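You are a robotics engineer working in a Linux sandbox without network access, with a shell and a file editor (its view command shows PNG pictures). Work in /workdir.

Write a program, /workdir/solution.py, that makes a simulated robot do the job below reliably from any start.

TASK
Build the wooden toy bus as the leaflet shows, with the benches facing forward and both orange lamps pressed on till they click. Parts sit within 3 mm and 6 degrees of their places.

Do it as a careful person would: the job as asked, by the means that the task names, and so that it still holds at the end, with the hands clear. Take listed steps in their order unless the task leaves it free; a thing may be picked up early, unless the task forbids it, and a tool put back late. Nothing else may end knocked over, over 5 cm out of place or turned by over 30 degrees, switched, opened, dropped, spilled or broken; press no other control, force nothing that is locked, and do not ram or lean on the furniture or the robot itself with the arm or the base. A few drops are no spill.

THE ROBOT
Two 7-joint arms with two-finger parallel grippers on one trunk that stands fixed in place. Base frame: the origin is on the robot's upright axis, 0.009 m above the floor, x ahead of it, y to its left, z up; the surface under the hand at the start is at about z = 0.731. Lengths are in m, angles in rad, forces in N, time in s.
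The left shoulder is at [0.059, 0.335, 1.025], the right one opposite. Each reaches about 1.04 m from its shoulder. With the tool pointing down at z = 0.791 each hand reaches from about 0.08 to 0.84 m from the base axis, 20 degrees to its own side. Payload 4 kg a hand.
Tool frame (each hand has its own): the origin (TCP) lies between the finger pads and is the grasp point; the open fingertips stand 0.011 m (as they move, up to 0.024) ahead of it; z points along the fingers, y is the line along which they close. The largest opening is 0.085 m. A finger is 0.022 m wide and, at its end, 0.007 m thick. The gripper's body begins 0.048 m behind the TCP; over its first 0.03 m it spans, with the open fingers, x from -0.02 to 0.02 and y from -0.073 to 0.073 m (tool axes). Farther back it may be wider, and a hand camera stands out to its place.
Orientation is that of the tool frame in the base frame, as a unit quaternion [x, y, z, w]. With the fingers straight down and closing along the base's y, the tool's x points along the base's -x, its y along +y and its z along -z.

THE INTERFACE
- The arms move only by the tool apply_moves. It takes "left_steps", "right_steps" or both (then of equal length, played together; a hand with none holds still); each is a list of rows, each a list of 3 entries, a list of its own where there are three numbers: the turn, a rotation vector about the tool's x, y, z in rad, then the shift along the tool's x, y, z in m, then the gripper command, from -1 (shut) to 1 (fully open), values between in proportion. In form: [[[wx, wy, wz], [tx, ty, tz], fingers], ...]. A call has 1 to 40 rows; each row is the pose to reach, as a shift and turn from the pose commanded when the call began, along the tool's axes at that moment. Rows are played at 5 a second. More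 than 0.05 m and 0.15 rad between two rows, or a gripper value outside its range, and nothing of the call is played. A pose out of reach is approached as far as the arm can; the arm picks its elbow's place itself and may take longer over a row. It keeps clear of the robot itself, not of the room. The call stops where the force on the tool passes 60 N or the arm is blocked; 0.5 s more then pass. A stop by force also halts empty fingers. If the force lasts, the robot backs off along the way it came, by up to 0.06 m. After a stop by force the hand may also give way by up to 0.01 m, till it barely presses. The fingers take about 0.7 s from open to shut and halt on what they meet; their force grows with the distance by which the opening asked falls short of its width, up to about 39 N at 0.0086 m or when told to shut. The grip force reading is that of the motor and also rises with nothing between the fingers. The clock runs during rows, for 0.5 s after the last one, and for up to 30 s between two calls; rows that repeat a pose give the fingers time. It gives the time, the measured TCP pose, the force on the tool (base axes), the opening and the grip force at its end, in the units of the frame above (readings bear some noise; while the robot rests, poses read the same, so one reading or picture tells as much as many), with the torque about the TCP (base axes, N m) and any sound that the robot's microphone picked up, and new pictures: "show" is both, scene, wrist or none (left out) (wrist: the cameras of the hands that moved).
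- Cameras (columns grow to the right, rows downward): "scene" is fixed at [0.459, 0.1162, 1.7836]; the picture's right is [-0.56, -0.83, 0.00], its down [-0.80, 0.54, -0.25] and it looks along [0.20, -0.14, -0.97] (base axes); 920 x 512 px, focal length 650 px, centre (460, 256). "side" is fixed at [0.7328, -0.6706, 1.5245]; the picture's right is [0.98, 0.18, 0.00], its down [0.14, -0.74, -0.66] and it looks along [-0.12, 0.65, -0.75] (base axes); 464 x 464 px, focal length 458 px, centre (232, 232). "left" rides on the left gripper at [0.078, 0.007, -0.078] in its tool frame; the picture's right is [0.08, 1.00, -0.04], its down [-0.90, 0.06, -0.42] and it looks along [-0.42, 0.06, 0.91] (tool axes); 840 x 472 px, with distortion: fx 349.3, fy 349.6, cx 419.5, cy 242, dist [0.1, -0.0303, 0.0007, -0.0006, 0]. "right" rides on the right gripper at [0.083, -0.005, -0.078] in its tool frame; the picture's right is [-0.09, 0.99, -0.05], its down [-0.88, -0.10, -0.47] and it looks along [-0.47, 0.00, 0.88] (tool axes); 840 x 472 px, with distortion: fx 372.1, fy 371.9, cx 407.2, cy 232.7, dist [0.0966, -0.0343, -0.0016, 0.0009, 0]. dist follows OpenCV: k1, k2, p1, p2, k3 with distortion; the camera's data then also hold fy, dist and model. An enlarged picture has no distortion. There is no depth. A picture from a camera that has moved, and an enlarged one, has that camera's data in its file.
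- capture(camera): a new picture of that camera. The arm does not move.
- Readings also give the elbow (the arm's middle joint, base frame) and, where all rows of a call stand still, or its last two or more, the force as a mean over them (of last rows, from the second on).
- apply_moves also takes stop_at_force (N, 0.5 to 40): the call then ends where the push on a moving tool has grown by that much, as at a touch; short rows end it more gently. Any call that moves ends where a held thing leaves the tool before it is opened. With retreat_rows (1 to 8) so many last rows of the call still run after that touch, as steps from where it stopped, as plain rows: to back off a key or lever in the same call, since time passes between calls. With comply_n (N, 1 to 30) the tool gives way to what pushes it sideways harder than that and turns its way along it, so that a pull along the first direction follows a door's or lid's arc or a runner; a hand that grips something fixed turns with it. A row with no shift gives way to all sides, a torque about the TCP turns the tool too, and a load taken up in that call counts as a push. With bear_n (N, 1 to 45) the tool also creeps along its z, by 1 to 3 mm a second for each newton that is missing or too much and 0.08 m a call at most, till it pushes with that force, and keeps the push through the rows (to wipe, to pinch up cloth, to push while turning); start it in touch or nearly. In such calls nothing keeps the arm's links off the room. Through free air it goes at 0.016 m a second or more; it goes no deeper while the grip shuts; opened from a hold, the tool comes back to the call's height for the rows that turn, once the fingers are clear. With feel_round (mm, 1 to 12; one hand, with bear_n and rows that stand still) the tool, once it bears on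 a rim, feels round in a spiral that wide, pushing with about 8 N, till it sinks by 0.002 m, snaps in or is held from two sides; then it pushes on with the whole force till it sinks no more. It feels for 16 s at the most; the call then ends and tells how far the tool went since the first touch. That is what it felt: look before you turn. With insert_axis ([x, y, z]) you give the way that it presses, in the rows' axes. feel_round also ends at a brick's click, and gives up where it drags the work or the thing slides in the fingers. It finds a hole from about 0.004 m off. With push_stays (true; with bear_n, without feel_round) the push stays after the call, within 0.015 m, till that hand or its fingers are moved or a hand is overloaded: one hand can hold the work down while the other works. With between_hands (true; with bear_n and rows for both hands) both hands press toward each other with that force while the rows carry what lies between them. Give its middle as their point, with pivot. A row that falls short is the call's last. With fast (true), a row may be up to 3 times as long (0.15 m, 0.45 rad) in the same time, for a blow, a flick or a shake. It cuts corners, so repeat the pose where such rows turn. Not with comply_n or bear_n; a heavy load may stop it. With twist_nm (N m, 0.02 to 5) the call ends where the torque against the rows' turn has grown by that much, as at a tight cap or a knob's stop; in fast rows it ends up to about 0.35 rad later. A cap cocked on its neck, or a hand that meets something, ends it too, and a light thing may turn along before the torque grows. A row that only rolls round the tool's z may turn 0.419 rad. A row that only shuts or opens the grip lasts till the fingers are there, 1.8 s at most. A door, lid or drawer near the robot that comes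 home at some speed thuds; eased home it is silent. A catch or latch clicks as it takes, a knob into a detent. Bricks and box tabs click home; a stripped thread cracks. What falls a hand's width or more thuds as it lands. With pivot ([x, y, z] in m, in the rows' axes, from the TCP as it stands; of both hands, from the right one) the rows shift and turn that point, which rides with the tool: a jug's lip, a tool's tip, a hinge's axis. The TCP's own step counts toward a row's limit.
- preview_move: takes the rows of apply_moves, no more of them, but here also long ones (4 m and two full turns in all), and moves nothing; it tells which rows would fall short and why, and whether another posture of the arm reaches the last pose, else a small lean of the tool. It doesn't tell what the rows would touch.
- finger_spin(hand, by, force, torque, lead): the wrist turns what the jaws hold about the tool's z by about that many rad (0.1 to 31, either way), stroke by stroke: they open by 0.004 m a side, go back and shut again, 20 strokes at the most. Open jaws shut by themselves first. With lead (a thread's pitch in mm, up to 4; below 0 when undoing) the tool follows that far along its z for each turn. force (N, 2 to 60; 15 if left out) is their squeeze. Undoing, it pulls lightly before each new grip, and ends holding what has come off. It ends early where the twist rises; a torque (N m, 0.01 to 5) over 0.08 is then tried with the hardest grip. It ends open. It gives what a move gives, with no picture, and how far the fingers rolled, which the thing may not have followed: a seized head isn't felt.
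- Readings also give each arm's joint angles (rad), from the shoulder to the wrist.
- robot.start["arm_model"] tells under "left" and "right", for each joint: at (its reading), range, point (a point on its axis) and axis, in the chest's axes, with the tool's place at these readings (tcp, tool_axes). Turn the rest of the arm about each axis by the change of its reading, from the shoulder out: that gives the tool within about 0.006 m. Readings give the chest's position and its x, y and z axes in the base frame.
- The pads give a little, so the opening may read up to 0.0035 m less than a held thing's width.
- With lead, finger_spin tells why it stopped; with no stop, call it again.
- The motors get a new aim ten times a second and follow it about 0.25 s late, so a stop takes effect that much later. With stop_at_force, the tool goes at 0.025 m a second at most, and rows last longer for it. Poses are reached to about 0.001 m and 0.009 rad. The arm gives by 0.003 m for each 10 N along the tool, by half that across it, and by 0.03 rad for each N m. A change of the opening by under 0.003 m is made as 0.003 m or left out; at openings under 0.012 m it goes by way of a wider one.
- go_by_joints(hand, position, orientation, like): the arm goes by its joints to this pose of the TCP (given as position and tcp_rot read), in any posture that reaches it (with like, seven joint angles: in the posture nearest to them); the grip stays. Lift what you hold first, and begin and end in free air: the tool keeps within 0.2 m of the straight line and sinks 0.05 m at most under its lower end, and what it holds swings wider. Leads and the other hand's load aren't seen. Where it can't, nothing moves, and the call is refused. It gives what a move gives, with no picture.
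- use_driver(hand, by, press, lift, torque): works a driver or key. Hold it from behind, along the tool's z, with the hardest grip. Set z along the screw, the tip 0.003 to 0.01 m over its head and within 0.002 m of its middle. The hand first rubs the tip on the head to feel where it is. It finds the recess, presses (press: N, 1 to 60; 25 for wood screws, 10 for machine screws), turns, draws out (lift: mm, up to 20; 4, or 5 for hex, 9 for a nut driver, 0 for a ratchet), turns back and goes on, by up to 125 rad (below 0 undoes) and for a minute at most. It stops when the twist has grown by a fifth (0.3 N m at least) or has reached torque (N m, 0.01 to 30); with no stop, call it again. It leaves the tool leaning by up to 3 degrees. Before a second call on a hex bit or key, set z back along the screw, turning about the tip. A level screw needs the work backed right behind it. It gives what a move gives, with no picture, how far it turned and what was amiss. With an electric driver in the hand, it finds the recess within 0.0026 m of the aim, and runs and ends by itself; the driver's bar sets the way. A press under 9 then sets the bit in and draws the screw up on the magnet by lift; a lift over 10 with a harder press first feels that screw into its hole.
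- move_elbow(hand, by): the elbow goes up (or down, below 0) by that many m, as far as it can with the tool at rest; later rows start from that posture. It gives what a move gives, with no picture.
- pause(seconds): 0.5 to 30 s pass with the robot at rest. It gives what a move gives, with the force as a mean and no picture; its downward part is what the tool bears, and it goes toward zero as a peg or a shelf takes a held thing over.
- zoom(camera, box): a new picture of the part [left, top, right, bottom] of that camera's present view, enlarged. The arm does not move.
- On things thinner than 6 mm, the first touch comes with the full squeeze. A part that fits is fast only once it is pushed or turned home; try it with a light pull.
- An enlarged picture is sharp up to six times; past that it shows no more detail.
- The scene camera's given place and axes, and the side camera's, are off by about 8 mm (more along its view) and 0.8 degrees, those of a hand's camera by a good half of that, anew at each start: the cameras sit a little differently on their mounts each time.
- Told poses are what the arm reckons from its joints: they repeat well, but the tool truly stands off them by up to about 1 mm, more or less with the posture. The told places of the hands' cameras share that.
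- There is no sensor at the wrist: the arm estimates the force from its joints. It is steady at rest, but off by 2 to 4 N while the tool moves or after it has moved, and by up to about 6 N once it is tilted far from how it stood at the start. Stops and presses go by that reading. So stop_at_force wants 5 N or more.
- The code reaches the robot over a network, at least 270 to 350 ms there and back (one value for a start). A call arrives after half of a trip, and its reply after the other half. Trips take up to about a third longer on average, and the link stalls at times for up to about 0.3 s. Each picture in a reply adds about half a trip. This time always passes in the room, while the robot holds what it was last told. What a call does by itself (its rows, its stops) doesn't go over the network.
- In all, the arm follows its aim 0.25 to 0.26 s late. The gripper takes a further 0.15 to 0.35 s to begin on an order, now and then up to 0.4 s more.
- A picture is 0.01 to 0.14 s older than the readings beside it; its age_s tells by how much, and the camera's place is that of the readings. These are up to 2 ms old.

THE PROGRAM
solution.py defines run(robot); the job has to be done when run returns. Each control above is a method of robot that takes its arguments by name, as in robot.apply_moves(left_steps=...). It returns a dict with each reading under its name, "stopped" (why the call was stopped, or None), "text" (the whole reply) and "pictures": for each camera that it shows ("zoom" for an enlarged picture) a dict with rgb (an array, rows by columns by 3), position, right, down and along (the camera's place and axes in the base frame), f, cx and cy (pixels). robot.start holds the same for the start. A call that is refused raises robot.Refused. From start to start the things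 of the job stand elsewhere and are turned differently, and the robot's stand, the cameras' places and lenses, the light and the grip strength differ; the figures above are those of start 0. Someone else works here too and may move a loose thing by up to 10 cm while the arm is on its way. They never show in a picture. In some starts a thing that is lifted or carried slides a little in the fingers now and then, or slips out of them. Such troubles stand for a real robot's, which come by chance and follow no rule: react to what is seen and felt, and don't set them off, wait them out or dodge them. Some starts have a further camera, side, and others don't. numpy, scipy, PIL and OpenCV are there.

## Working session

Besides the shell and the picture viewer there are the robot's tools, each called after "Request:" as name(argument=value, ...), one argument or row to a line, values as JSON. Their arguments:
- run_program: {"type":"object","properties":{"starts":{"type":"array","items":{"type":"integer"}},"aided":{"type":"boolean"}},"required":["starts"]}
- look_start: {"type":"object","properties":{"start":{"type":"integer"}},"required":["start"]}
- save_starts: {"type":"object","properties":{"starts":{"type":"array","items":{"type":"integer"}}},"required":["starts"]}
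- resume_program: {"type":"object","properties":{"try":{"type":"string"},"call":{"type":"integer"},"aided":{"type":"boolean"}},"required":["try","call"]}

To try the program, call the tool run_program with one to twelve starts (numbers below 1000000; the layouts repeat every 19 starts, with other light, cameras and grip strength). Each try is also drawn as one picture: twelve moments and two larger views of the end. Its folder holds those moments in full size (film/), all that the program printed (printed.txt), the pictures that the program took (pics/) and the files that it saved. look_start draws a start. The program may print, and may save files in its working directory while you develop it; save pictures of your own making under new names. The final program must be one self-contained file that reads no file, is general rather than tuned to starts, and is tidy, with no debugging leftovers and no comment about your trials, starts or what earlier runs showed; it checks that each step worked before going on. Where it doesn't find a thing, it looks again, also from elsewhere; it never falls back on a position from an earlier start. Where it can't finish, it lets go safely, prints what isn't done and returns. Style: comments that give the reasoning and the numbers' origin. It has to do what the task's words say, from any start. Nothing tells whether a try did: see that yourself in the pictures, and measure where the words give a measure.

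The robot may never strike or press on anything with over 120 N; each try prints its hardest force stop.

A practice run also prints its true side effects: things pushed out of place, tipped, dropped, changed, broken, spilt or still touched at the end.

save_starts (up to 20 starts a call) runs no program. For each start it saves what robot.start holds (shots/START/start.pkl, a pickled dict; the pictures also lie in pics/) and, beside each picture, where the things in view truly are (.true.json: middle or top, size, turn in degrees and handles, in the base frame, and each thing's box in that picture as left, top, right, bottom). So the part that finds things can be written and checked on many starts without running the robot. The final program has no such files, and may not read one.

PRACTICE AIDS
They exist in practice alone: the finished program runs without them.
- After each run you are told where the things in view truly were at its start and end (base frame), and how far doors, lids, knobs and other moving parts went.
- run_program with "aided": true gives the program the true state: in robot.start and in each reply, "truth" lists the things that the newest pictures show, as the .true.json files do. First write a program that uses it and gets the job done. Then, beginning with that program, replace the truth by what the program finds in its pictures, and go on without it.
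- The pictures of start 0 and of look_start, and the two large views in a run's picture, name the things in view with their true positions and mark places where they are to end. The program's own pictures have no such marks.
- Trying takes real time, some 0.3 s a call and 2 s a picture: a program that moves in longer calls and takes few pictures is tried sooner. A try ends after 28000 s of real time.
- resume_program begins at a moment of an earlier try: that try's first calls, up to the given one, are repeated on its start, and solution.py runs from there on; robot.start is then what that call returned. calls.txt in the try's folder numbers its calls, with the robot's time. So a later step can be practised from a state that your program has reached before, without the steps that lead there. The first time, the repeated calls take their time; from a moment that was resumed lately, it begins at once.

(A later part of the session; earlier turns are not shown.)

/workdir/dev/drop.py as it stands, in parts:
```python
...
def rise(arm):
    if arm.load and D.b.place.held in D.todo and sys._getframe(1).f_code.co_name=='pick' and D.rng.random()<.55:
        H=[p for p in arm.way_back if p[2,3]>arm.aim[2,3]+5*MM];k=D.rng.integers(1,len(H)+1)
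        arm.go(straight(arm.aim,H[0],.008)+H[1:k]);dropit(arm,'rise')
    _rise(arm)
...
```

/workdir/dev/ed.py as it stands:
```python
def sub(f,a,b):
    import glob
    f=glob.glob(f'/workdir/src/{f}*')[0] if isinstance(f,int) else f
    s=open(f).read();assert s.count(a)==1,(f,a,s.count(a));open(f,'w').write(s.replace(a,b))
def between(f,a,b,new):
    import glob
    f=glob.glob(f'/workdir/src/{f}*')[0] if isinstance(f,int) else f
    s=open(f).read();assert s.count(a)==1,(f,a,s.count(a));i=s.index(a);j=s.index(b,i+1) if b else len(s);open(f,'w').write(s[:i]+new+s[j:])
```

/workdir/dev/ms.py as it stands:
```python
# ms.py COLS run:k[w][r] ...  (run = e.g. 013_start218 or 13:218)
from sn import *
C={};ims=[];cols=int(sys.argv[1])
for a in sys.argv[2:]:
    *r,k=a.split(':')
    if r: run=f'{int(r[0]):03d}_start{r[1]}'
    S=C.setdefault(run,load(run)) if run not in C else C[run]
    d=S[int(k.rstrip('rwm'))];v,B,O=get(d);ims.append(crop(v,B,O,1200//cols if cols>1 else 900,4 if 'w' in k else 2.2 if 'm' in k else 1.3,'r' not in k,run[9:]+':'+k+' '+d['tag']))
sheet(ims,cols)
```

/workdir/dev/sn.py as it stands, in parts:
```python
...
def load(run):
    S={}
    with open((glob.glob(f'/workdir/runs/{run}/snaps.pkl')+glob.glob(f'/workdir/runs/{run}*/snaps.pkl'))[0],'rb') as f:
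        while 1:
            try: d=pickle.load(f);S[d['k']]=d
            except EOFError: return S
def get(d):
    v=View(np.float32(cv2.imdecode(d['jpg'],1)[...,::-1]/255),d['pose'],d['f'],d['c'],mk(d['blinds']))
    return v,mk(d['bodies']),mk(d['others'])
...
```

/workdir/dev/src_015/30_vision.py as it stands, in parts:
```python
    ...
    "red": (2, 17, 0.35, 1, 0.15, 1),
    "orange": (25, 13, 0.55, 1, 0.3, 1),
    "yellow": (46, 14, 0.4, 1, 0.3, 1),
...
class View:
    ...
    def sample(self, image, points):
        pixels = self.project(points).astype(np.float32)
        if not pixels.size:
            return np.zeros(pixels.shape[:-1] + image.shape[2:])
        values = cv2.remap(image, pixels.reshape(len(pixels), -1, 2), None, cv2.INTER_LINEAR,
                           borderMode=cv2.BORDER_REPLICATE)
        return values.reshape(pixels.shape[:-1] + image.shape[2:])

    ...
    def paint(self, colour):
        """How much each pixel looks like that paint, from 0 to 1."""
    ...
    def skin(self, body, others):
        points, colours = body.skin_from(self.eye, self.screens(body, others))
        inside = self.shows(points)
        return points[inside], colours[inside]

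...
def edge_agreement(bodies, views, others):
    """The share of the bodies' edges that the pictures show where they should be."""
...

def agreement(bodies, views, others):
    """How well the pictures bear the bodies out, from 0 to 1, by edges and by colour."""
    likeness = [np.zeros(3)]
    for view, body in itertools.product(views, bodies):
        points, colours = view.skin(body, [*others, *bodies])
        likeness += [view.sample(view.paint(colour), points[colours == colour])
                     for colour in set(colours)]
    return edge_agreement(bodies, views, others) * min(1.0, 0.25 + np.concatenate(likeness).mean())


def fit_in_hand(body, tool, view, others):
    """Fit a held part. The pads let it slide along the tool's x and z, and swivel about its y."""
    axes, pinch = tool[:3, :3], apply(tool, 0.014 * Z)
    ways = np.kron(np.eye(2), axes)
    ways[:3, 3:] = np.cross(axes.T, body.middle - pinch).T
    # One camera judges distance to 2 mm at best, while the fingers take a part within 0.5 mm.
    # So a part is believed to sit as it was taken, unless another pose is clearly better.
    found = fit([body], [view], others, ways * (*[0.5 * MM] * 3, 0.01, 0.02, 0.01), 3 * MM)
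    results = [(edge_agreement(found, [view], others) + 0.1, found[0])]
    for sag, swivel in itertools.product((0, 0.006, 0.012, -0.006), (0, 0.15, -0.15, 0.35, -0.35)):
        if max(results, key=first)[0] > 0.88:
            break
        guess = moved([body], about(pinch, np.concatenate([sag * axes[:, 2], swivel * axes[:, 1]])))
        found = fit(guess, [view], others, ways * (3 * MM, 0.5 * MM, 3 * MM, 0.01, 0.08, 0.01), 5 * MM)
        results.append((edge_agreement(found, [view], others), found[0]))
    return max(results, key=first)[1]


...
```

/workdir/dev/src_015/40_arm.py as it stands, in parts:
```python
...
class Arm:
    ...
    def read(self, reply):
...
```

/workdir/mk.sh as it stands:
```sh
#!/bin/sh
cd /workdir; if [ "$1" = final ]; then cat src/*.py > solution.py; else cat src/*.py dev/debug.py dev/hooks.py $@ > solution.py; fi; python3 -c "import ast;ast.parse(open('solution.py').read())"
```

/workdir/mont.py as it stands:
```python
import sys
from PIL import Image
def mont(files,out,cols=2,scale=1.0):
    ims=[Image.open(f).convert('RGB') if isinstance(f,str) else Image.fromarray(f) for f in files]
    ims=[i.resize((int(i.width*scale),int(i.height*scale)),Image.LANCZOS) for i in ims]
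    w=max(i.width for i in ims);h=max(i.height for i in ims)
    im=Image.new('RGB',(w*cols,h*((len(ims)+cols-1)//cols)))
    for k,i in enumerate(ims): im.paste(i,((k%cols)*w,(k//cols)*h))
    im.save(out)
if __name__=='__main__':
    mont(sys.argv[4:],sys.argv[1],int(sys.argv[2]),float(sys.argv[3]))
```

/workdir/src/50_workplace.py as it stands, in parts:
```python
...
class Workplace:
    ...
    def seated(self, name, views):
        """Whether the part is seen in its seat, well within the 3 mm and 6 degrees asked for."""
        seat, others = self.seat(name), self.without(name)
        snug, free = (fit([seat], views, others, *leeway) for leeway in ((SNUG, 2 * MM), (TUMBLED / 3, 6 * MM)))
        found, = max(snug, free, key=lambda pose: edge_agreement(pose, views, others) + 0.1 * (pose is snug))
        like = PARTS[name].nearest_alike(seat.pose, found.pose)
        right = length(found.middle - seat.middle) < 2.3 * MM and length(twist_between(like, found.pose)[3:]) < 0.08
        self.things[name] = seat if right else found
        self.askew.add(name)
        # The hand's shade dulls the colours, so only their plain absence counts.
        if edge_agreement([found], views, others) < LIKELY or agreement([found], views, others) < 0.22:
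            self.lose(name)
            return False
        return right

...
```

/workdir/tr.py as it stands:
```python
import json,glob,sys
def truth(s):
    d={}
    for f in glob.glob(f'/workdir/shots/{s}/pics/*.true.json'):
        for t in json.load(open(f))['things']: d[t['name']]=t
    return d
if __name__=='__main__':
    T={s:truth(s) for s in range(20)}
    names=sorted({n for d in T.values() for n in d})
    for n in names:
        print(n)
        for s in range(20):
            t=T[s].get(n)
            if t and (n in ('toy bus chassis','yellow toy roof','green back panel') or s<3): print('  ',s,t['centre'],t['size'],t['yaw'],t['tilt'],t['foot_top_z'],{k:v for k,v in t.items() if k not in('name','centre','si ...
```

```bash
cd /workdir && python3 - <<'E'
exec(open('dev/ed.py').read())
sub(50,"or agreement([found], views, others) < 0.22:","or colour_agreement([found], views, others) < 0.08:")
between(30,"def agreement(bodies","def fit_in_hand",'''def colour_agreement(bodies, views, others):
    """The share of the bodies' surface that has its paint's colour in the pictures."""
    likeness = [np.zeros(3)]
    for view, body in itertools.product(views, bodies):
        points, colours = view.skin(body, [*others, *bodies])
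        likeness += [view.sample(view.paint(colour), points[colours == colour])
                     for colour in set(colours)]
    return np.concatenate(likeness).mean()


def agreement(bodies, views, others):
    """How well the pictures bear the bodies out, from 0 to 1, by edges and by colour."""
    return edge_agreement(bodies, views, others) * min(1.0, 0.25 + colour_agreement(bodies, views, others))


''')
E
./mk.sh; cat dev/lib.py | head -30; cat > dev/cs.py <<'E'
from sn import *
out=[]
for r in sorted(glob.glob('/workdir/runs/01[37]_*')):
    S=load(r.split('/')[-1]+'/')
    for k,d in S.items():
        if d['tag'].startswith('seated'):
            v,B,O=get(d);out.append((round(float(colour_agreement(B,[v],O)),2),len(v.skin(B[0],O)[0]),r[-12:],k,d['tag']))
for o in sorted(out)[:14]: print(o)
E
timeout 500 python3 dev/cs.py
```

```text
import os
os.environ["OPENBLAS_NUM_THREADS"]="1"
import glob,pickle,sys,os
sys.path.insert(0,'/workdir')
for f in sorted(glob.glob('/workdir/src/*.py')): exec(compile(open(f).read(),f,'exec'))
from tr import truth
from mont import mont
np.set_printoptions(precision=2,suppress=True,linewidth=200)
def rectify(v,pose,xr,yr,ppm=4,ax=(0,1),grid=10):
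    xs=np.arange(xr[0],xr[1],1/ppm);ys=np.arange(yr[1],yr[0],-1/ppm)
    P=np.zeros((len(ys),len(xs),3));P[...,ax[0]]=xs*MM;P[...,ax[1]]=ys[:,None]*MM
    im=u8(v.sample(v.rgb,apply(pose,P)));o=im.copy()
    if grid:
        for x in range(-400,400,grid):
            u=int(round((x-xr[0])*ppm));cv2.line(o,(u,0),(u,len(ys)),(255,255,255) if x else (0,255,255),1)
            w=int(round((yr[1]-x)*ppm));cv2.line(o,(0,w),(len(xs),w),(255,255,255) if x else (0,255,255),1)
        im=cv2.addWeighted(im,.7,o,.3,0)
        for x in range(-400,400,2*grid):
            cv2.putText(im,str(x),(int((x-xr[0])*ppm)-8,10),0,.35,(255,255,0));cv2.putText(im,str(x),(0,int((yr[1]-x)*ppm)+3),0,.35,(255,255,0))
    return im
def overlay(v,bodies,others=(),im=None):
    im=u8(v.rgb) if im is None else im
    for b in bodies:
        p,a,bold=v.edges(b,[*others,*bodies]);bold=bold>.5
        for u,bo in zip(v.project(p),bold):
            if abs(u).max()<5000: cv2.circle(im,(int(u[0]*8),int(u[1]*8)),7,(0,255,255) if bo else (255,0,255),-1,cv2.LINE_AA,3)
    return im
def tool(r,side): return frame(Rotation.from_quat(r[side+'_tcp_rot']).as_matrix(),r[side+'_position'])

def u8(x): return np.uint8(np.clip(x*255,0,255))
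(0.0, 24, '017_start321', 141, 'seated ladder')
(0.0, 24, '017_start321', 143, 'seated ladder')
(0.15, 24, '017_start305', 141, 'seated ladder')
(0.37, 85, '017_start314', 52, 'seated right lamp')
(0.4, 24, '017_start310', 165, 'seated ladder')
(0.46, 24, '017_start316', 141, 'seated ladder')
(0.46, 79, '017_start321', 57, 'seated right lamp')
(0.47, 24, '013_start213', 153, 'seated ladder')
(0.53, 24, '013_start209', 150, 'seated ladder')
(0.56, 24, '013_start218', 148, 'seated ladder')
(0.57, 24, '017_start317', 140, 'seated ladder')
(0.58, 79, '013_start209', 58, 'seated right lamp')
(0.62, 85, '017_start314', 41, 'seated left lamp')
(0.65, 73, '017_start316', 58, 'seated right lamp')
```

```bash
cd /workdir && python3 dev/ms.py 3 17:305:141mr 17:310:165mr 17:316:141mr 17:314:52mr 17:321:57mr 17:321:143mr
```

```text
(no output)
```

View /tmp/o.png

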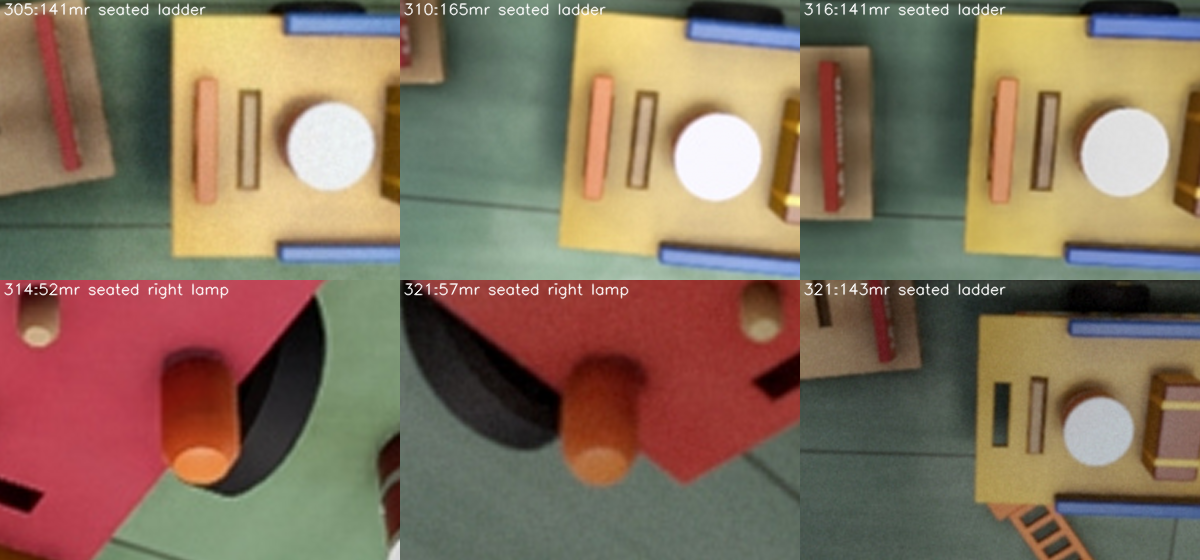

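```bash
cd /workdir && python3 - <<'E'
exec(open('dev/ed.py').read())
sub(30,'"orange": (25, 13, 0.55, 1, 0.3, 1)','"orange": (24, 13, 0.48, 1, 0.3, 1)')
sub(50,"# The hand's shade dulls the colours, so only their plain absence counts.","# Shade and glare dull the colours, so only their plain absence counts.")
E
timeout 500 python3 dev/cs.py; cat dev/su.py; ls dev
```

```text
(0.0, 24, '017_start321', 141, 'seated ladder')
(0.0, 24, '017_start321', 143, 'seated ladder')
(0.42, 85, '017_start314', 52, 'seated right lamp')
(0.53, 79, '017_start321', 57, 'seated right lamp')
(0.63, 79, '013_start209', 58, 'seated right lamp')
(0.68, 85, '017_start314', 41, 'seated left lamp')
(0.7, 73, '017_start316', 58, 'seated right lamp')
(0.74, 153, '017_start321', 124, 'seated bale')
(0.75, 60, '017_start305', 116, 'seated trunk')
(0.76, 68, '017_start317', 61, 'seated grille')
(0.76, 78, '013_start217', 52, 'seated right lamp')
(0.76, 85, '013_start218', 52, 'seated right lamp')
(0.76, 85, '017_start321', 46, 'seated left lamp')
(0.77, 71, '017_start305', 55, 'seated right lamp')
from sn import *
run=int(sys.argv[1])
for f in sorted(glob.glob(f'/workdir/runs/{run:03d}_start*/log.txt')):
    s=int(re.search(r'start(\d+)',f)[1]);drop=None;out=[]
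    for l in open(f):
        m=re.match(r'.*DROP (.*) (\w+) \[(.*?)\]',l)
        if m: name,drop,k=m[1],np.array(m[3].split(),float)*MM,None
        m=re.match(r'.*find (.*?) \d.*#(\d+)',l)
        if m and drop is not None and m[1]==name and not k: k=int(m[2])
        m=re.match(r'.*EXAMINE (.*) (True|False) (\w+) \[(.*?)\].*true \[(.*?)\] (.*)',l)
        if m and drop is not None and k and m[1]==name:
            true=np.array(m[5].split(),float)*MM
            if true[2]>.7:
                w,arms,S=wsnap(run,s,k,False);v=get(S[k])[0];w.find_table(v);w.last_seen=drop
                L=list(w.suspects(name,v));r=[i for i,p in enumerate(L) if abs(p-true).max()<.036]
                out.append(f'{name}#{k} {r[:1]}/{len(L)}'+('' if r else str(min((p-true for p in L),key=length,default=np.zeros(3))*1e3)))
            drop=None
    print(s,' | '.join(out),flush=True)
base0.py
cal100.pkl
cal101.pkl
cal102.pkl
cal103.pkl
cal104.pkl
cal9.pkl
cal95.pkl
cal96.pkl
cal97.pkl
cal98.pkl
cal99.pkl
cs.py
debug.py
drop.py
ed.py
ex.py
hooks.py
kin.py
lg.py
lib.py
meas.py
ms.py
names.py
p1.py
p2.py
p3.py
p4.py
p5.py
p6.py
pd.py
pf.py
pl.py
pr.py
refine.py
se.py
sn.py
src_013
src_015
st.py
su.py
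t1.py
t2.py
t3.py
t4.py
t5.py
t6.py
tv.py
v1.py
v2.py
v3.py
v4.py
v5.py
v6.py
```

```bash
cd /workdir && cat dev/se.py; timeout 280 python3 dev/su.py 14
```

```text
from sn import *
R=collections.defaultdict(list)
for f in sorted(glob.glob(f'/workdir/runs/{int(sys.argv[1]):03d}_start*'))[int(sys.argv[2])::2]:
    S=load(f.split('/')[-1])
    for k,d in S.items():
        if d['tag'].startswith('seated'):
            n=d['tag'][7:];v,B,O=get(d);seat=on(next(o for o in O if o.name=='chassis'),n,SEATS[n])
            snug,free=(fit([seat],[v],O,*l) for l in ((SNUG, 2 * MM), (TUMBLED / 3, 6 * MM)))
            e=edge_agreement(snug,[v],O);R[n.replace('left ','').replace('right ','')].append((e,agreement(snug,[v],O)/e,edge_agreement(free,[v],O)-e,length(snug[0].middle-seat.middle)*1e3,f[-3:]+':'+str(k)))
pickle.dump(dict(R),open(f'/tmp/se{sys.argv[2]}.pkl','wb'))
1 
10 
11 red bench#15 [0]/3 | yellow bench#53 [0]/3 | grille#137 [0]/28 | back panel#200 [0]/1
13 
3 red bench#14 [0]/2 | blue bench#33 [0]/1 | bonnet#116 [0]/2 | windscreen#149 [0]/9 | roof#166 [0]/1 | drum#182 [0]/19 | bale#215 [0]/17 | churn#244 [0]/17 | ladder#265 [1]/3
5 bonnet#118 [0]/1 | back panel#144 [1]/2 | windscreen#176 [0]/9
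6 green bench#10 [0]/2 | bonnet#186 [0]/1 | back panel#220 []/1[-177.65 -212.17  -30.41] | windscreen#229 [0]/6
7 green bench#6 [0]/2 | blue bench#47 [0]/1 | yellow bench#67 [0]/2 | grille#136 [0]/21 | windscreen#202 [0]/1
```

```bash
cd /workdir; cat dev/v6.py | head -30
```

```text
from sn import *
R={t:[] for t in (0.05,0.04,0.03,0.025)}
for s in range(60):
    p=pickle.load(open(f'/workdir/shots/{s}/start.pkl','rb'))['pictures']['scene']
    w=Workplace();view=mkview(p)
    tint = unit(cv2.blur(view.rgb, (5, 5)) / w.table_colour([view]))
    for t in R:
        green = ndimage.binary_opening(length(tint - unit(np.ones(3))) < t, iterations=3)
        labels, _ = ndimage.label(ndimage.binary_closing(green, iterations=4))
        pixels = np.argwhere(labels == np.bincount(labels[labels > 0]).argmax())[::7, ::-1]
        o = cv2.convexHull(np.float32(view.on_level(pixels, w.table)[:, :2]))
        R[t].append(sorted(cv2.minAreaRect(o)[1]))
for t in R: print(t,np.int32(np.array(R[t]).T*100))
```

```bash
cd /workdir && sed -i 's/D.rng.random()<.55/D.rng.random()<.85/; s/(.5 if .bench. in n else .75)/(.3 if "bench" in n else .9 if n in RACK_PLACES else .6)/' dev/drop.py && grep -n "random()" dev/drop.py && ./mk.sh dev/drop.py && rm -rf dev/src_018 && cp -r src dev/src_018
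```

```text
10:    if arm.load and D.b.place.held in D.todo and sys._getframe(1).f_code.co_name=='pick' and D.rng.random()<.85:
20:        if D.rng.random()<.6 and arm.rehearse(arm.joints,rows): arm.go(rows);dropit(arm,'carry')
27:        D.rng=np.random.default_rng(int(b.place.table*1e9));D.todo={n for n in PARTS if D.rng.random()<(.3 if "bench" in n else .9 if n in RACK_PLACES else .6)}
```

Request:
run_program(
  starts=[19,21,23,27,31,34,36,37],
  aided=true,
)

```text
start 19: the program ran to its end; ended at 2067 s after 911 calls; force stops 0; side effects: chiva ladder was dropped, not set down; picture: runs/018_start19/film.png
truly, at the start (base frame, m): toy bus chassis middle [0.621, 0.018, 0.767], turned -103.0 degrees; green toy bench middle [0.499, 0.016, 0.753], turned -17.0 degrees; red toy bench middle [0.641, 0.339, 0.753], turned -149.0 degrees; blue toy bench middle [0.557, 0.248, 0.753], turned -33.0 degrees; yellow toy bench middle [0.632, 0.266, 0.753], turned -155.0 degrees; blue toy bonnet middle [0.929, 0.211, 0.748], turned 135.0 degrees; green back panel middle [0.769, 0.332, 0.787], turned 174.0 degrees; white windscreen frame middle [0.765, 0.292, 0.787], turned 174.0 degrees; orange toy ladder middle [0.76, 0.253, 0.79], turned 174.0 degrees; silver toy grille middle [0.756, 0.213, 0.763], turned 174.0 degrees; red roof sign middle [0.752, 0.173, 0.758], turned 174.0 degrees; yellow toy roof middle [0.784, -0.012, 0.742], turned 59.0 degrees; red toy drum middle [0.592, -0.22, 0.747], turned -81.0 degrees; brown toy trunk middle [0.497, -0.15, 0.747], turned -171.0 degrees; toy coffee bale middle [0.527, -0.408, 0.749], turned 21.0 degrees; silver toy churn middle [0.432, -0.233, 0.752], turned -2.0 degrees
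truly, at the end (base frame, m): toy bus chassis middle [0.621, 0.017, 0.767], turned -103.0 degrees; green toy bench middle [0.644, 0.111, 0.794], turned -103.0 degrees; red toy bench middle [0.635, 0.074, 0.794], turned -103.0 degrees; blue toy bench middle [0.626, 0.037, 0.794], turned -103.0 degrees; yellow toy bench middle [0.617, 0.0, 0.794], turned -103.0 degrees; blue toy bonnet middle [0.601, -0.067, 0.79], turned 76.0 degrees; green back panel middle [0.65, 0.138, 0.81], turned 167.0 degrees; white windscreen frame middle [0.61, -0.029, 0.81], turned 167.0 degrees; orange toy ladder middle [0.827, 0.247, 0.763], turned -6.0 degrees; silver toy grille middle [0.592, -0.103, 0.785], turned 167.0 degrees; red roof sign middle [0.709, 0.141, 0.747], turned 152.0 degrees; yellow toy roof middle [0.631, 0.055, 0.86], turned -103.0 degrees; red toy drum middle [0.645, 0.113, 0.872], turned -74.0 degrees; brown toy trunk middle [0.636, 0.076, 0.872], turned -103.0 degrees; toy coffee bale middle [0.627, 0.039, 0.875], turned 77.0 degrees; silver toy churn middle [0.618, 0.0, 0.877], turned 2.0 degrees
11 drops 15 mounted FAILED ladder the ladder could not be mounted FAILED sign the sign could not be mounted

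start 21: the program ran to its end; ended at 2082 s after 904 calls; force stops 0; side effects: none; picture: runs/018_start21/film.png
truly, at the start (base frame, m): toy bus chassis middle [0.619, -0.008, 0.771], turned -97.0 degrees; green toy bench middle [0.551, 0.29, 0.756], turned -75.0 degrees; red toy bench middle [0.714, 0.022, 0.756], turned 156.0 degrees; blue toy bench middle [0.774, 0.262, 0.756], turned -172.0 degrees; yellow toy bench middle [0.789, 0.379, 0.756], turned -2.0 degrees; blue toy bonnet middle [0.72, 0.456, 0.751], turned 161.0 degrees; green back panel middle [0.661, 0.392, 0.792], turned -179.0 degrees; white windscreen frame middle [0.662, 0.351, 0.792], turned -179.0 degrees; orange toy ladder middle [0.663, 0.31, 0.795], turned -179.0 degrees; silver toy grille middle [0.664, 0.268, 0.767], turned -179.0 degrees; red roof sign middle [0.665, 0.227, 0.762], turned -179.0 degrees; yellow toy roof middle [0.749, -0.203, 0.745], turned 101.0 degrees; red toy drum middle [0.701, -0.435, 0.75], turned -149.0 degrees; brown toy trunk middle [0.475, -0.181, 0.75], turned 22.0 degrees; toy coffee bale middle [0.459, -0.362, 0.753], turned -91.0 degrees; silver toy churn middle [0.556, -0.329, 0.756], turned 88.0 degrees
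truly, at the end (base frame, m): toy bus chassis middle [0.618, -0.018, 0.771], turned -97.0 degrees; green toy bench middle [0.63, 0.082, 0.799], turned -97.0 degrees; red toy bench middle [0.625, 0.043, 0.799], turned -97.0 degrees; blue toy bench middle [0.62, 0.004, 0.799], turned -97.0 degrees; yellow toy bench middle [0.616, -0.035, 0.799], turned -97.0 degrees; blue toy bonnet middle [0.608, -0.105, 0.795], turned 83.0 degrees; green back panel middle [0.634, 0.112, 0.816], turned 173.0 degrees; white windscreen frame middle [0.612, -0.066, 0.816], turned 173.0 degrees; orange toy ladder middle [0.635, 0.13, 0.825], turned -6.0 degrees; silver toy grille middle [0.603, -0.145, 0.79], turned -7.0 degrees; red roof sign middle [0.61, -0.084, 0.872], turned 174.0 degrees; yellow toy roof middle [0.623, 0.022, 0.867], turned -97.0 degrees; red toy drum middle [0.63, 0.084, 0.88], turned -88.0 degrees; brown toy trunk middle [0.625, 0.045, 0.88], turned 83.0 degrees; toy coffee bale middle [0.621, 0.006, 0.882], turned -97.0 degrees; silver toy churn middle [0.616, -0.035, 0.885], turned 36.0 degrees
10 drops 17 mounted

start 23: the program ran to its end; ended at 3394 s after 1198 calls; force stops 0; side effects: none; picture: runs/018_start23/film.png
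truly, at the start (base frame, m): toy bus chassis middle [0.618, -0.077, 0.783], turned -84.0 degrees; green toy bench middle [0.516, 0.186, 0.768], turned -150.0 degrees; red toy bench middle [0.728, 0.403, 0.768], turned -173.0 degrees; blue toy bench middle [0.575, -0.387, 0.768], turned 60.0 degrees; yellow toy bench middle [0.493, 0.315, 0.768], turned -44.0 degrees; blue toy bonnet middle [0.775, 0.102, 0.763], turned -172.0 degrees; green back panel middle [0.665, 0.285, 0.805], turned 171.0 degrees; white windscreen frame middle [0.658, 0.244, 0.805], turned 171.0 degrees; orange toy ladder middle [0.651, 0.203, 0.808], turned 171.0 degrees; silver toy grille middle [0.645, 0.161, 0.779], turned 171.0 degrees; red roof sign middle [0.638, 0.12, 0.774], turned 171.0 degrees; yellow toy roof middle [0.81, -0.127, 0.757], turned -88.0 degrees; red toy drum middle [0.71, -0.244, 0.762], turned 151.0 degrees; brown toy trunk middle [0.514, -0.075, 0.762], turned 92.0 degrees; toy coffee bale middle [0.542, -0.282, 0.765], turned 63.0 degrees; silver toy churn middle [0.8, -0.345, 0.768], turned -14.0 degrees
truly, at the end (base frame, m): toy bus chassis middle [0.623, -0.126, 0.783], turned -84.0 degrees; green toy bench middle [0.612, -0.025, 0.812], turned -84.0 degrees; red toy bench middle [0.626, 0.102, 0.765], turned 80.0 degrees; blue toy bench middle [0.621, -0.104, 0.812], turned -84.0 degrees; yellow toy bench middle [0.625, -0.144, 0.812], turned -84.0 degrees; blue toy bonnet middle [0.632, -0.216, 0.807], turned 96.0 degrees; green back panel middle [0.609, 0.005, 0.829], turned -174.0 degrees; white windscreen frame middle [0.629, -0.176, 0.829], turned 6.0 degrees; orange toy ladder middle [0.608, 0.024, 0.839], turned -174.0 degrees; silver toy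 grille middle [0.637, -0.255, 0.803], turned -174.0 degrees; red roof sign middle [0.631, -0.194, 0.886], turned -174.0 degrees; yellow toy roof middle [0.619, -0.085, 0.881], turned -84.0 degrees; red toy drum middle [0.612, -0.022, 0.894], turned 146.0 degrees; brown toy trunk middle [0.617, -0.063, 0.894], turned -84.0 degrees; toy coffee bale middle [0.622, -0.103, 0.897], turned 96.0 degrees; silver toy churn middle [0.626, -0.144, 0.9], turned 37.0 degrees
10 drops 16 mounted FAILED red bench dev: too many examinations

start 27: the program ran to its end; ended at 1619 s after 579 calls; force stops 0; side effects: chiva bonnet was dropped, not set down; picture: runs/018_start27/film.png
truly, at the start (base frame, m): toy bus chassis middle [0.569, 0.003, 0.772], turned -90.0 degrees; green toy bench middle [0.792, 0.292, 0.757], turned 83.0 degrees; red toy bench middle [0.486, -0.332, 0.757], turned -119.0 degrees; blue toy bench middle [0.463, 0.265, 0.757], turned -75.0 degrees; yellow toy bench middle [0.482, -0.047, 0.757], turned -10.0 degrees; blue toy bonnet middle [0.479, 0.131, 0.752], turned -87.0 degrees; green back panel middle [0.646, 0.427, 0.793], turned 171.0 degrees; white windscreen frame middle [0.639, 0.386, 0.793], turned 171.0 degrees; orange toy ladder middle [0.632, 0.345, 0.796], turned 171.0 degrees; silver toy grille middle [0.625, 0.304, 0.767], turned 171.0 degrees; red roof sign middle [0.619, 0.263, 0.763], turned 171.0 degrees; yellow toy roof middle [0.709, -0.023, 0.746], turned -84.0 degrees; red toy drum middle [0.61, -0.368, 0.751], turned 26.0 degrees; brown toy trunk middle [0.505, -0.25, 0.751], turned -84.0 degrees; toy coffee bale middle [0.592, -0.209, 0.754], turned -173.0 degrees; silver toy churn middle [0.782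, -0.286, 0.757], turned -62.0 degrees
truly, at the end (base frame, m): toy bus chassis middle [0.569, 0.003, 0.772], turned -90.0 degrees; green toy bench middle [0.569, 0.104, 0.801], turned -90.0 degrees; red toy bench middle [0.569, 0.064, 0.801], turned -90.0 degrees; blue toy bench middle [0.568, 0.024, 0.801], turned -90.0 degrees; yellow toy bench middle [0.569, -0.015, 0.801], turned -90.0 degrees; blue toy bonnet middle [0.569, -0.086, 0.796], turned -89.0 degrees; green back panel middle [0.569, 0.134, 0.817], turned -180.0 degrees; white windscreen frame middle [0.5, 0.22, 0.738], turned -45.0 degrees; orange toy ladder middle [0.632, 0.345, 0.796], turned 171.0 degrees; silver toy grille middle [0.569, -0.126, 0.791], turned -180.0 degrees; red roof sign middle [0.619, 0.263, 0.763], turned 171.0 degrees; yellow toy roof middle [0.709, -0.023, 0.746], turned -84.0 degrees; red toy drum middle [0.61, -0.368, 0.751], turned 26.0 degrees; brown toy trunk middle [0.505, -0.25, 0.751], turned -84.0 degrees; toy coffee bale middle [0.592, -0.209, 0.754], turned -173.0 degrees; silver toy churn middle [0.782, -0.286, 0.757], turned -62.0 degrees
6 drops 8 mounted FAILED bonnet the bonnet is nowhere to be seen FAILED windscreen the windscreen could not be mounted

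start 31: the program ran to its end; ended at 1669 s after 646 calls; force stops 0; side effects: chiva bench yellow on the floor; picture: runs/018_start31/film.png
truly, at the start (base frame, m): toy bus chassis middle [0.579, -0.167, 0.774], turned -104.0 degrees; green toy bench middle [0.751, 0.295, 0.759], turned 166.0 degrees; red toy bench middle [0.805, -0.011, 0.759], turned -175.0 degrees; blue toy bench middle [0.541, -0.52, 0.759], turned 30.0 degrees; yellow toy bench middle [0.478, -0.15, 0.759], turned -52.0 degrees; blue toy bonnet middle [0.676, 0.32, 0.755], turned 27.0 degrees; green back panel middle [0.66, 0.22, 0.795], turned 168.0 degrees; white windscreen frame middle [0.652, 0.18, 0.795], turned 168.0 degrees; orange toy ladder middle [0.644, 0.14, 0.798], turned 168.0 degrees; silver toy grille middle [0.635, 0.1, 0.77], turned 168.0 degrees; red roof sign middle [0.627, 0.06, 0.765], turned 168.0 degrees; yellow toy roof middle [0.736, -0.19, 0.749], turned -96.0 degrees; red toy drum middle [0.417, -0.277, 0.754], turned -122.0 degrees; brown toy trunk middle [0.699, -0.36, 0.754], turned -79.0 degrees; toy coffee bale middle [0.637, -0.412, 0.756], turned 147.0 degrees; silver toy churn middle [0.477, -0.443, 0.759], turned 176.0 degrees
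truly, at the end (base frame, m): toy bus chassis middle [0.579, -0.169, 0.774], turned -104.0 degrees; green toy bench middle [0.602, -0.074, 0.802], turned -103.0 degrees; red toy bench middle [0.592, -0.111, 0.802], turned -104.0 degrees; blue toy bench middle [0.584, -0.149, 0.802], turned -103.0 degrees; yellow toy bench middle [0.331, 0.041, 0.011], turned 105.0 degrees; blue toy bonnet middle [0.558, -0.254, 0.797], turned -104.0 degrees; green back panel middle [0.609, -0.045, 0.818], turned 166.0 degrees; white windscreen frame middle [0.567, -0.216, 0.818], turned 166.0 degrees; orange toy ladder middle [0.693, 0.129, 0.772], turned -12.0 degrees; silver toy grille middle [0.548, -0.292, 0.793], turned 166.0 degrees; red roof sign middle [0.627, 0.06, 0.765], turned 168.0 degrees; yellow toy roof middle [0.589, -0.131, 0.869], turned -104.0 degrees; red toy drum middle [0.603, -0.071, 0.881], turned -115.0 degrees; brown toy trunk middle [0.594, -0.109, 0.881], turned -104.0 degrees; toy coffee bale middle [0.585, -0.147, 0.884], turned 76.0 degrees; silver toy churn middle [0.576, -0.186, 0.887], turned 179.0 degrees
9 drops 14 mounted FAILED yellow bench the yellow bench could not be mounted FAILED ladder the ladder could not be mounted

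start 34: the program ran to its end; ended at 2717 s after 871 calls; force stops 0; side effects: chiva bench red on the floor; chiva case was dropped, not set down; picture: runs/018_start34/film.png
truly, at the start (base frame, m): toy bus chassis middle [0.569, -0.092, 0.785], turned -89.0 degrees; green toy bench middle [0.47, -0.376, 0.77], turned 35.0 degrees; red toy bench middle [0.457, 0.035, 0.77], turned -33.0 degrees; blue toy bench middle [0.587, 0.196, 0.77], turned 158.0 degrees; yellow toy bench middle [0.612, 0.368, 0.77], turned -107.0 degrees; blue toy bonnet middle [0.475, 0.288, 0.765], turned 31.0 degrees; green back panel middle [0.711, 0.262, 0.806], turned -174.0 degrees; white windscreen frame middle [0.715, 0.221, 0.806], turned -174.0 degrees; orange toy ladder middle [0.72, 0.18, 0.809], turned -174.0 degrees; silver toy grille middle [0.724, 0.139, 0.78], turned -174.0 degrees; red roof sign middle [0.729, 0.099, 0.776], turned -174.0 degrees; yellow toy roof middle [0.726, -0.144, 0.759], turned -70.0 degrees; red toy drum middle [0.585, -0.265, 0.764], turned 166.0 degrees; brown toy trunk middle [0.436, -0.162, 0.764], turned 167.0 degrees; toy coffee bale middle [0.781, -0.441, 0.767], turned -65.0 degrees; silver toy churn middle [0.694, -0.335, 0.769], turned -50.0 degrees
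truly, at the end (base frame, m): toy bus chassis middle [0.569, -0.099, 0.785], turned -89.0 degrees; green toy bench middle [0.567, 0.001, 0.813], turned -89.0 degrees; red toy bench middle [0.361, 0.101, 0.03], turned -38.0 degrees; blue toy bench middle [0.569, -0.078, 0.813], turned -89.0 degrees; yellow toy bench middle [0.57, -0.117, 0.813], turned -89.0 degrees; blue toy bonnet middle [0.571, -0.186, 0.808], turned -88.0 degrees; green back panel middle [0.567, 0.03, 0.829], turned 1.0 degrees; white windscreen frame middle [0.57, -0.148, 0.829], turned -179.0 degrees; orange toy ladder middle [0.567, 0.048, 0.839], turned -179.0 degrees; silver toy grille middle [0.572, -0.226, 0.804], turned -179.0 degrees; red roof sign middle [0.571, -0.165, 0.885], turned 1.0 degrees; yellow toy roof middle [0.569, -0.059, 0.88], turned -89.0 degrees; red toy drum middle [0.568, 0.003, 0.893], turned 160.0 degrees; brown toy trunk middle [0.184, 0.084, 0.063], turned 110.0 degrees; toy coffee bale middle [0.569, -0.076, 0.896], turned -89.0 degrees; silver toy churn middle [0.57, -0.117, 0.898], turned -5.0 degrees
9 drops 15 mounted FAILED red bench dev: too many examinations FAILED trunk Traceback (most recent call last):

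start 36: the program ran to its end; ended at 561 s after 185 calls; force stops 0; side effects: chiva bench yellow was dropped, not set down; picture: runs/018_start36/film.png
truly, at the start (base frame, m): toy bus chassis middle [0.581, 0.058, 0.776], turned -96.0 degrees; green toy bench middle [0.794, 0.38, 0.762], turned -174.0 degrees; red toy bench middle [0.604, 0.524, 0.762], turned -150.0 degrees; blue toy bench middle [0.822, -0.157, 0.762], turned -74.0 degrees; yellow toy bench middle [0.789, 0.263, 0.762], turned 0.0 degrees; blue toy bonnet middle [0.723, -0.117, 0.758], turned -43.0 degrees; green back panel middle [0.653, 0.421, 0.797], turned -179.0 degrees; white windscreen frame middle [0.653, 0.382, 0.797], turned -179.0 degrees; orange toy ladder middle [0.653, 0.342, 0.8], turned -179.0 degrees; silver toy grille middle [0.654, 0.302, 0.772], turned -179.0 degrees; red roof sign middle [0.654, 0.263, 0.768], turned -179.0 degrees; yellow toy roof middle [0.726, 0.064, 0.752], turned -91.0 degrees; red toy drum middle [0.544, 0.276, 0.757], turned 3.0 degrees; brown toy trunk middle [0.715, -0.263, 0.757], turned 27.0 degrees; toy coffee bale middle [0.557, -0.166, 0.759], turned 100.0 degrees; silver toy churn middle [0.471, 0.05, 0.762], turned -71.0 degrees
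truly, at the end (base frame, m): toy bus chassis middle [0.581, 0.058, 0.776], turned -96.0 degrees; green toy bench middle [0.591, 0.154, 0.804], turned -96.0 degrees; red toy bench middle [0.587, 0.116, 0.804], turned -96.0 degrees; blue toy bench middle [0.583, 0.079, 0.804], turned -96.0 degrees; yellow toy bench middle [0.702, 0.286, 0.761], turned -167.0 degrees; blue toy bonnet middle [0.723, -0.117, 0.758], turned -43.0 degrees; green back panel middle [0.652, 0.421, 0.797], turned -180.0 degrees; white windscreen frame middle [0.653, 0.382, 0.797], turned -180.0 degrees; orange toy ladder middle [0.653, 0.342, 0.8], turned -180.0 degrees; silver toy grille middle [0.653, 0.302, 0.772], turned -180.0 degrees; red roof sign middle [0.653, 0.261, 0.769], turned 180.0 degrees; yellow toy roof middle [0.726, 0.064, 0.752], turned -91.0 degrees; red toy drum middle [0.544, 0.276, 0.757], turned 3.0 degrees; brown toy trunk middle [0.715, -0.263, 0.757], turned 27.0 degrees; toy coffee bale middle [0.557, -0.166, 0.759], turned 100.0 degrees; silver toy churn middle [0.471, 0.05, 0.762], turned -71.0 degrees
2 drops 3 mounted FAILED yellow bench the yellow bench could not be mounted

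start 37: the program ran to its end; ended at 1464 s after 432 calls; force stops 0; side effects: chiva screen on the floor; chiva bench green was dropped, not set down; picture: runs/018_start37/film.png
truly, at the start (base frame, m): toy bus chassis middle [0.59, -0.034, 0.779], turned -101.0 degrees; green toy bench middle [0.452, -0.069, 0.765], turned -16.0 degrees; red toy bench middle [0.767, 0.442, 0.765], turned 155.0 degrees; blue toy bench middle [0.581, -0.294, 0.765], turned -5.0 degrees; yellow toy bench middle [0.681, 0.48, 0.765], turned 149.0 degrees; blue toy bonnet middle [0.648, 0.309, 0.761], turned -17.0 degrees; green back panel middle [0.778, 0.267, 0.799], turned 163.0 degrees; white windscreen frame middle [0.766, 0.229, 0.799], turned 163.0 degrees; orange toy ladder middle [0.755, 0.192, 0.802], turned 163.0 degrees; silver toy grille middle [0.743, 0.155, 0.775], turned 163.0 degrees; red roof sign middle [0.732, 0.118, 0.771], turned 163.0 degrees; yellow toy roof middle [0.715, -0.113, 0.755], turned 83.0 degrees; red toy drum middle [0.812, -0.254, 0.76], turned 35.0 degrees; brown toy trunk middle [0.414, -0.32, 0.76], turned 140.0 degrees; toy coffee bale middle [0.454, -0.174, 0.762], turned -94.0 degrees; silver toy churn middle [0.493, -0.44, 0.765], turned 64.0 degrees
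truly, at the end (base frame, m): toy bus chassis middle [0.589, -0.039, 0.779], turned -101.0 degrees; green toy bench middle [0.182, -0.001, 0.067], turned -15.0 degrees; red toy bench middle [0.6, 0.017, 0.806], turned -102.0 degrees; blue toy bench middle [0.593, -0.019, 0.806], turned -101.0 degrees; yellow toy bench middle [0.586, -0.056, 0.806], turned -101.0 degrees; blue toy bonnet middle [0.573, -0.121, 0.802], turned -101.0 degrees; green back panel middle [0.613, 0.081, 0.821], turned -11.0 degrees; white windscreen frame middle [0.133, 0.258, 0.008], turned -51.0 degrees; orange toy ladder middle [0.755, 0.192, 0.802], turned 163.0 degrees; silver toy grille middle [0.566, -0.157, 0.797], turned -11.0 degrees; red roof sign middle [0.732, 0.118, 0.771], turned 163.0 degrees; yellow toy roof middle [0.715, -0.113, 0.755], turned 83.0 degrees; red toy drum middle [0.812, -0.254, 0.76], turned 35.0 degrees; brown toy trunk middle [0.414, -0.32, 0.76], turned 140.0 degrees; toy coffee bale middle [0.454, -0.174, 0.762], turned -94.0 degrees; silver toy churn middle [0.493, -0.44, 0.765], turned 64.0 degrees
3 drops 8 mounted FAILED green bench the green bench is nowhere to be seen FAILED windscreen the windscreen could not be mounted
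```

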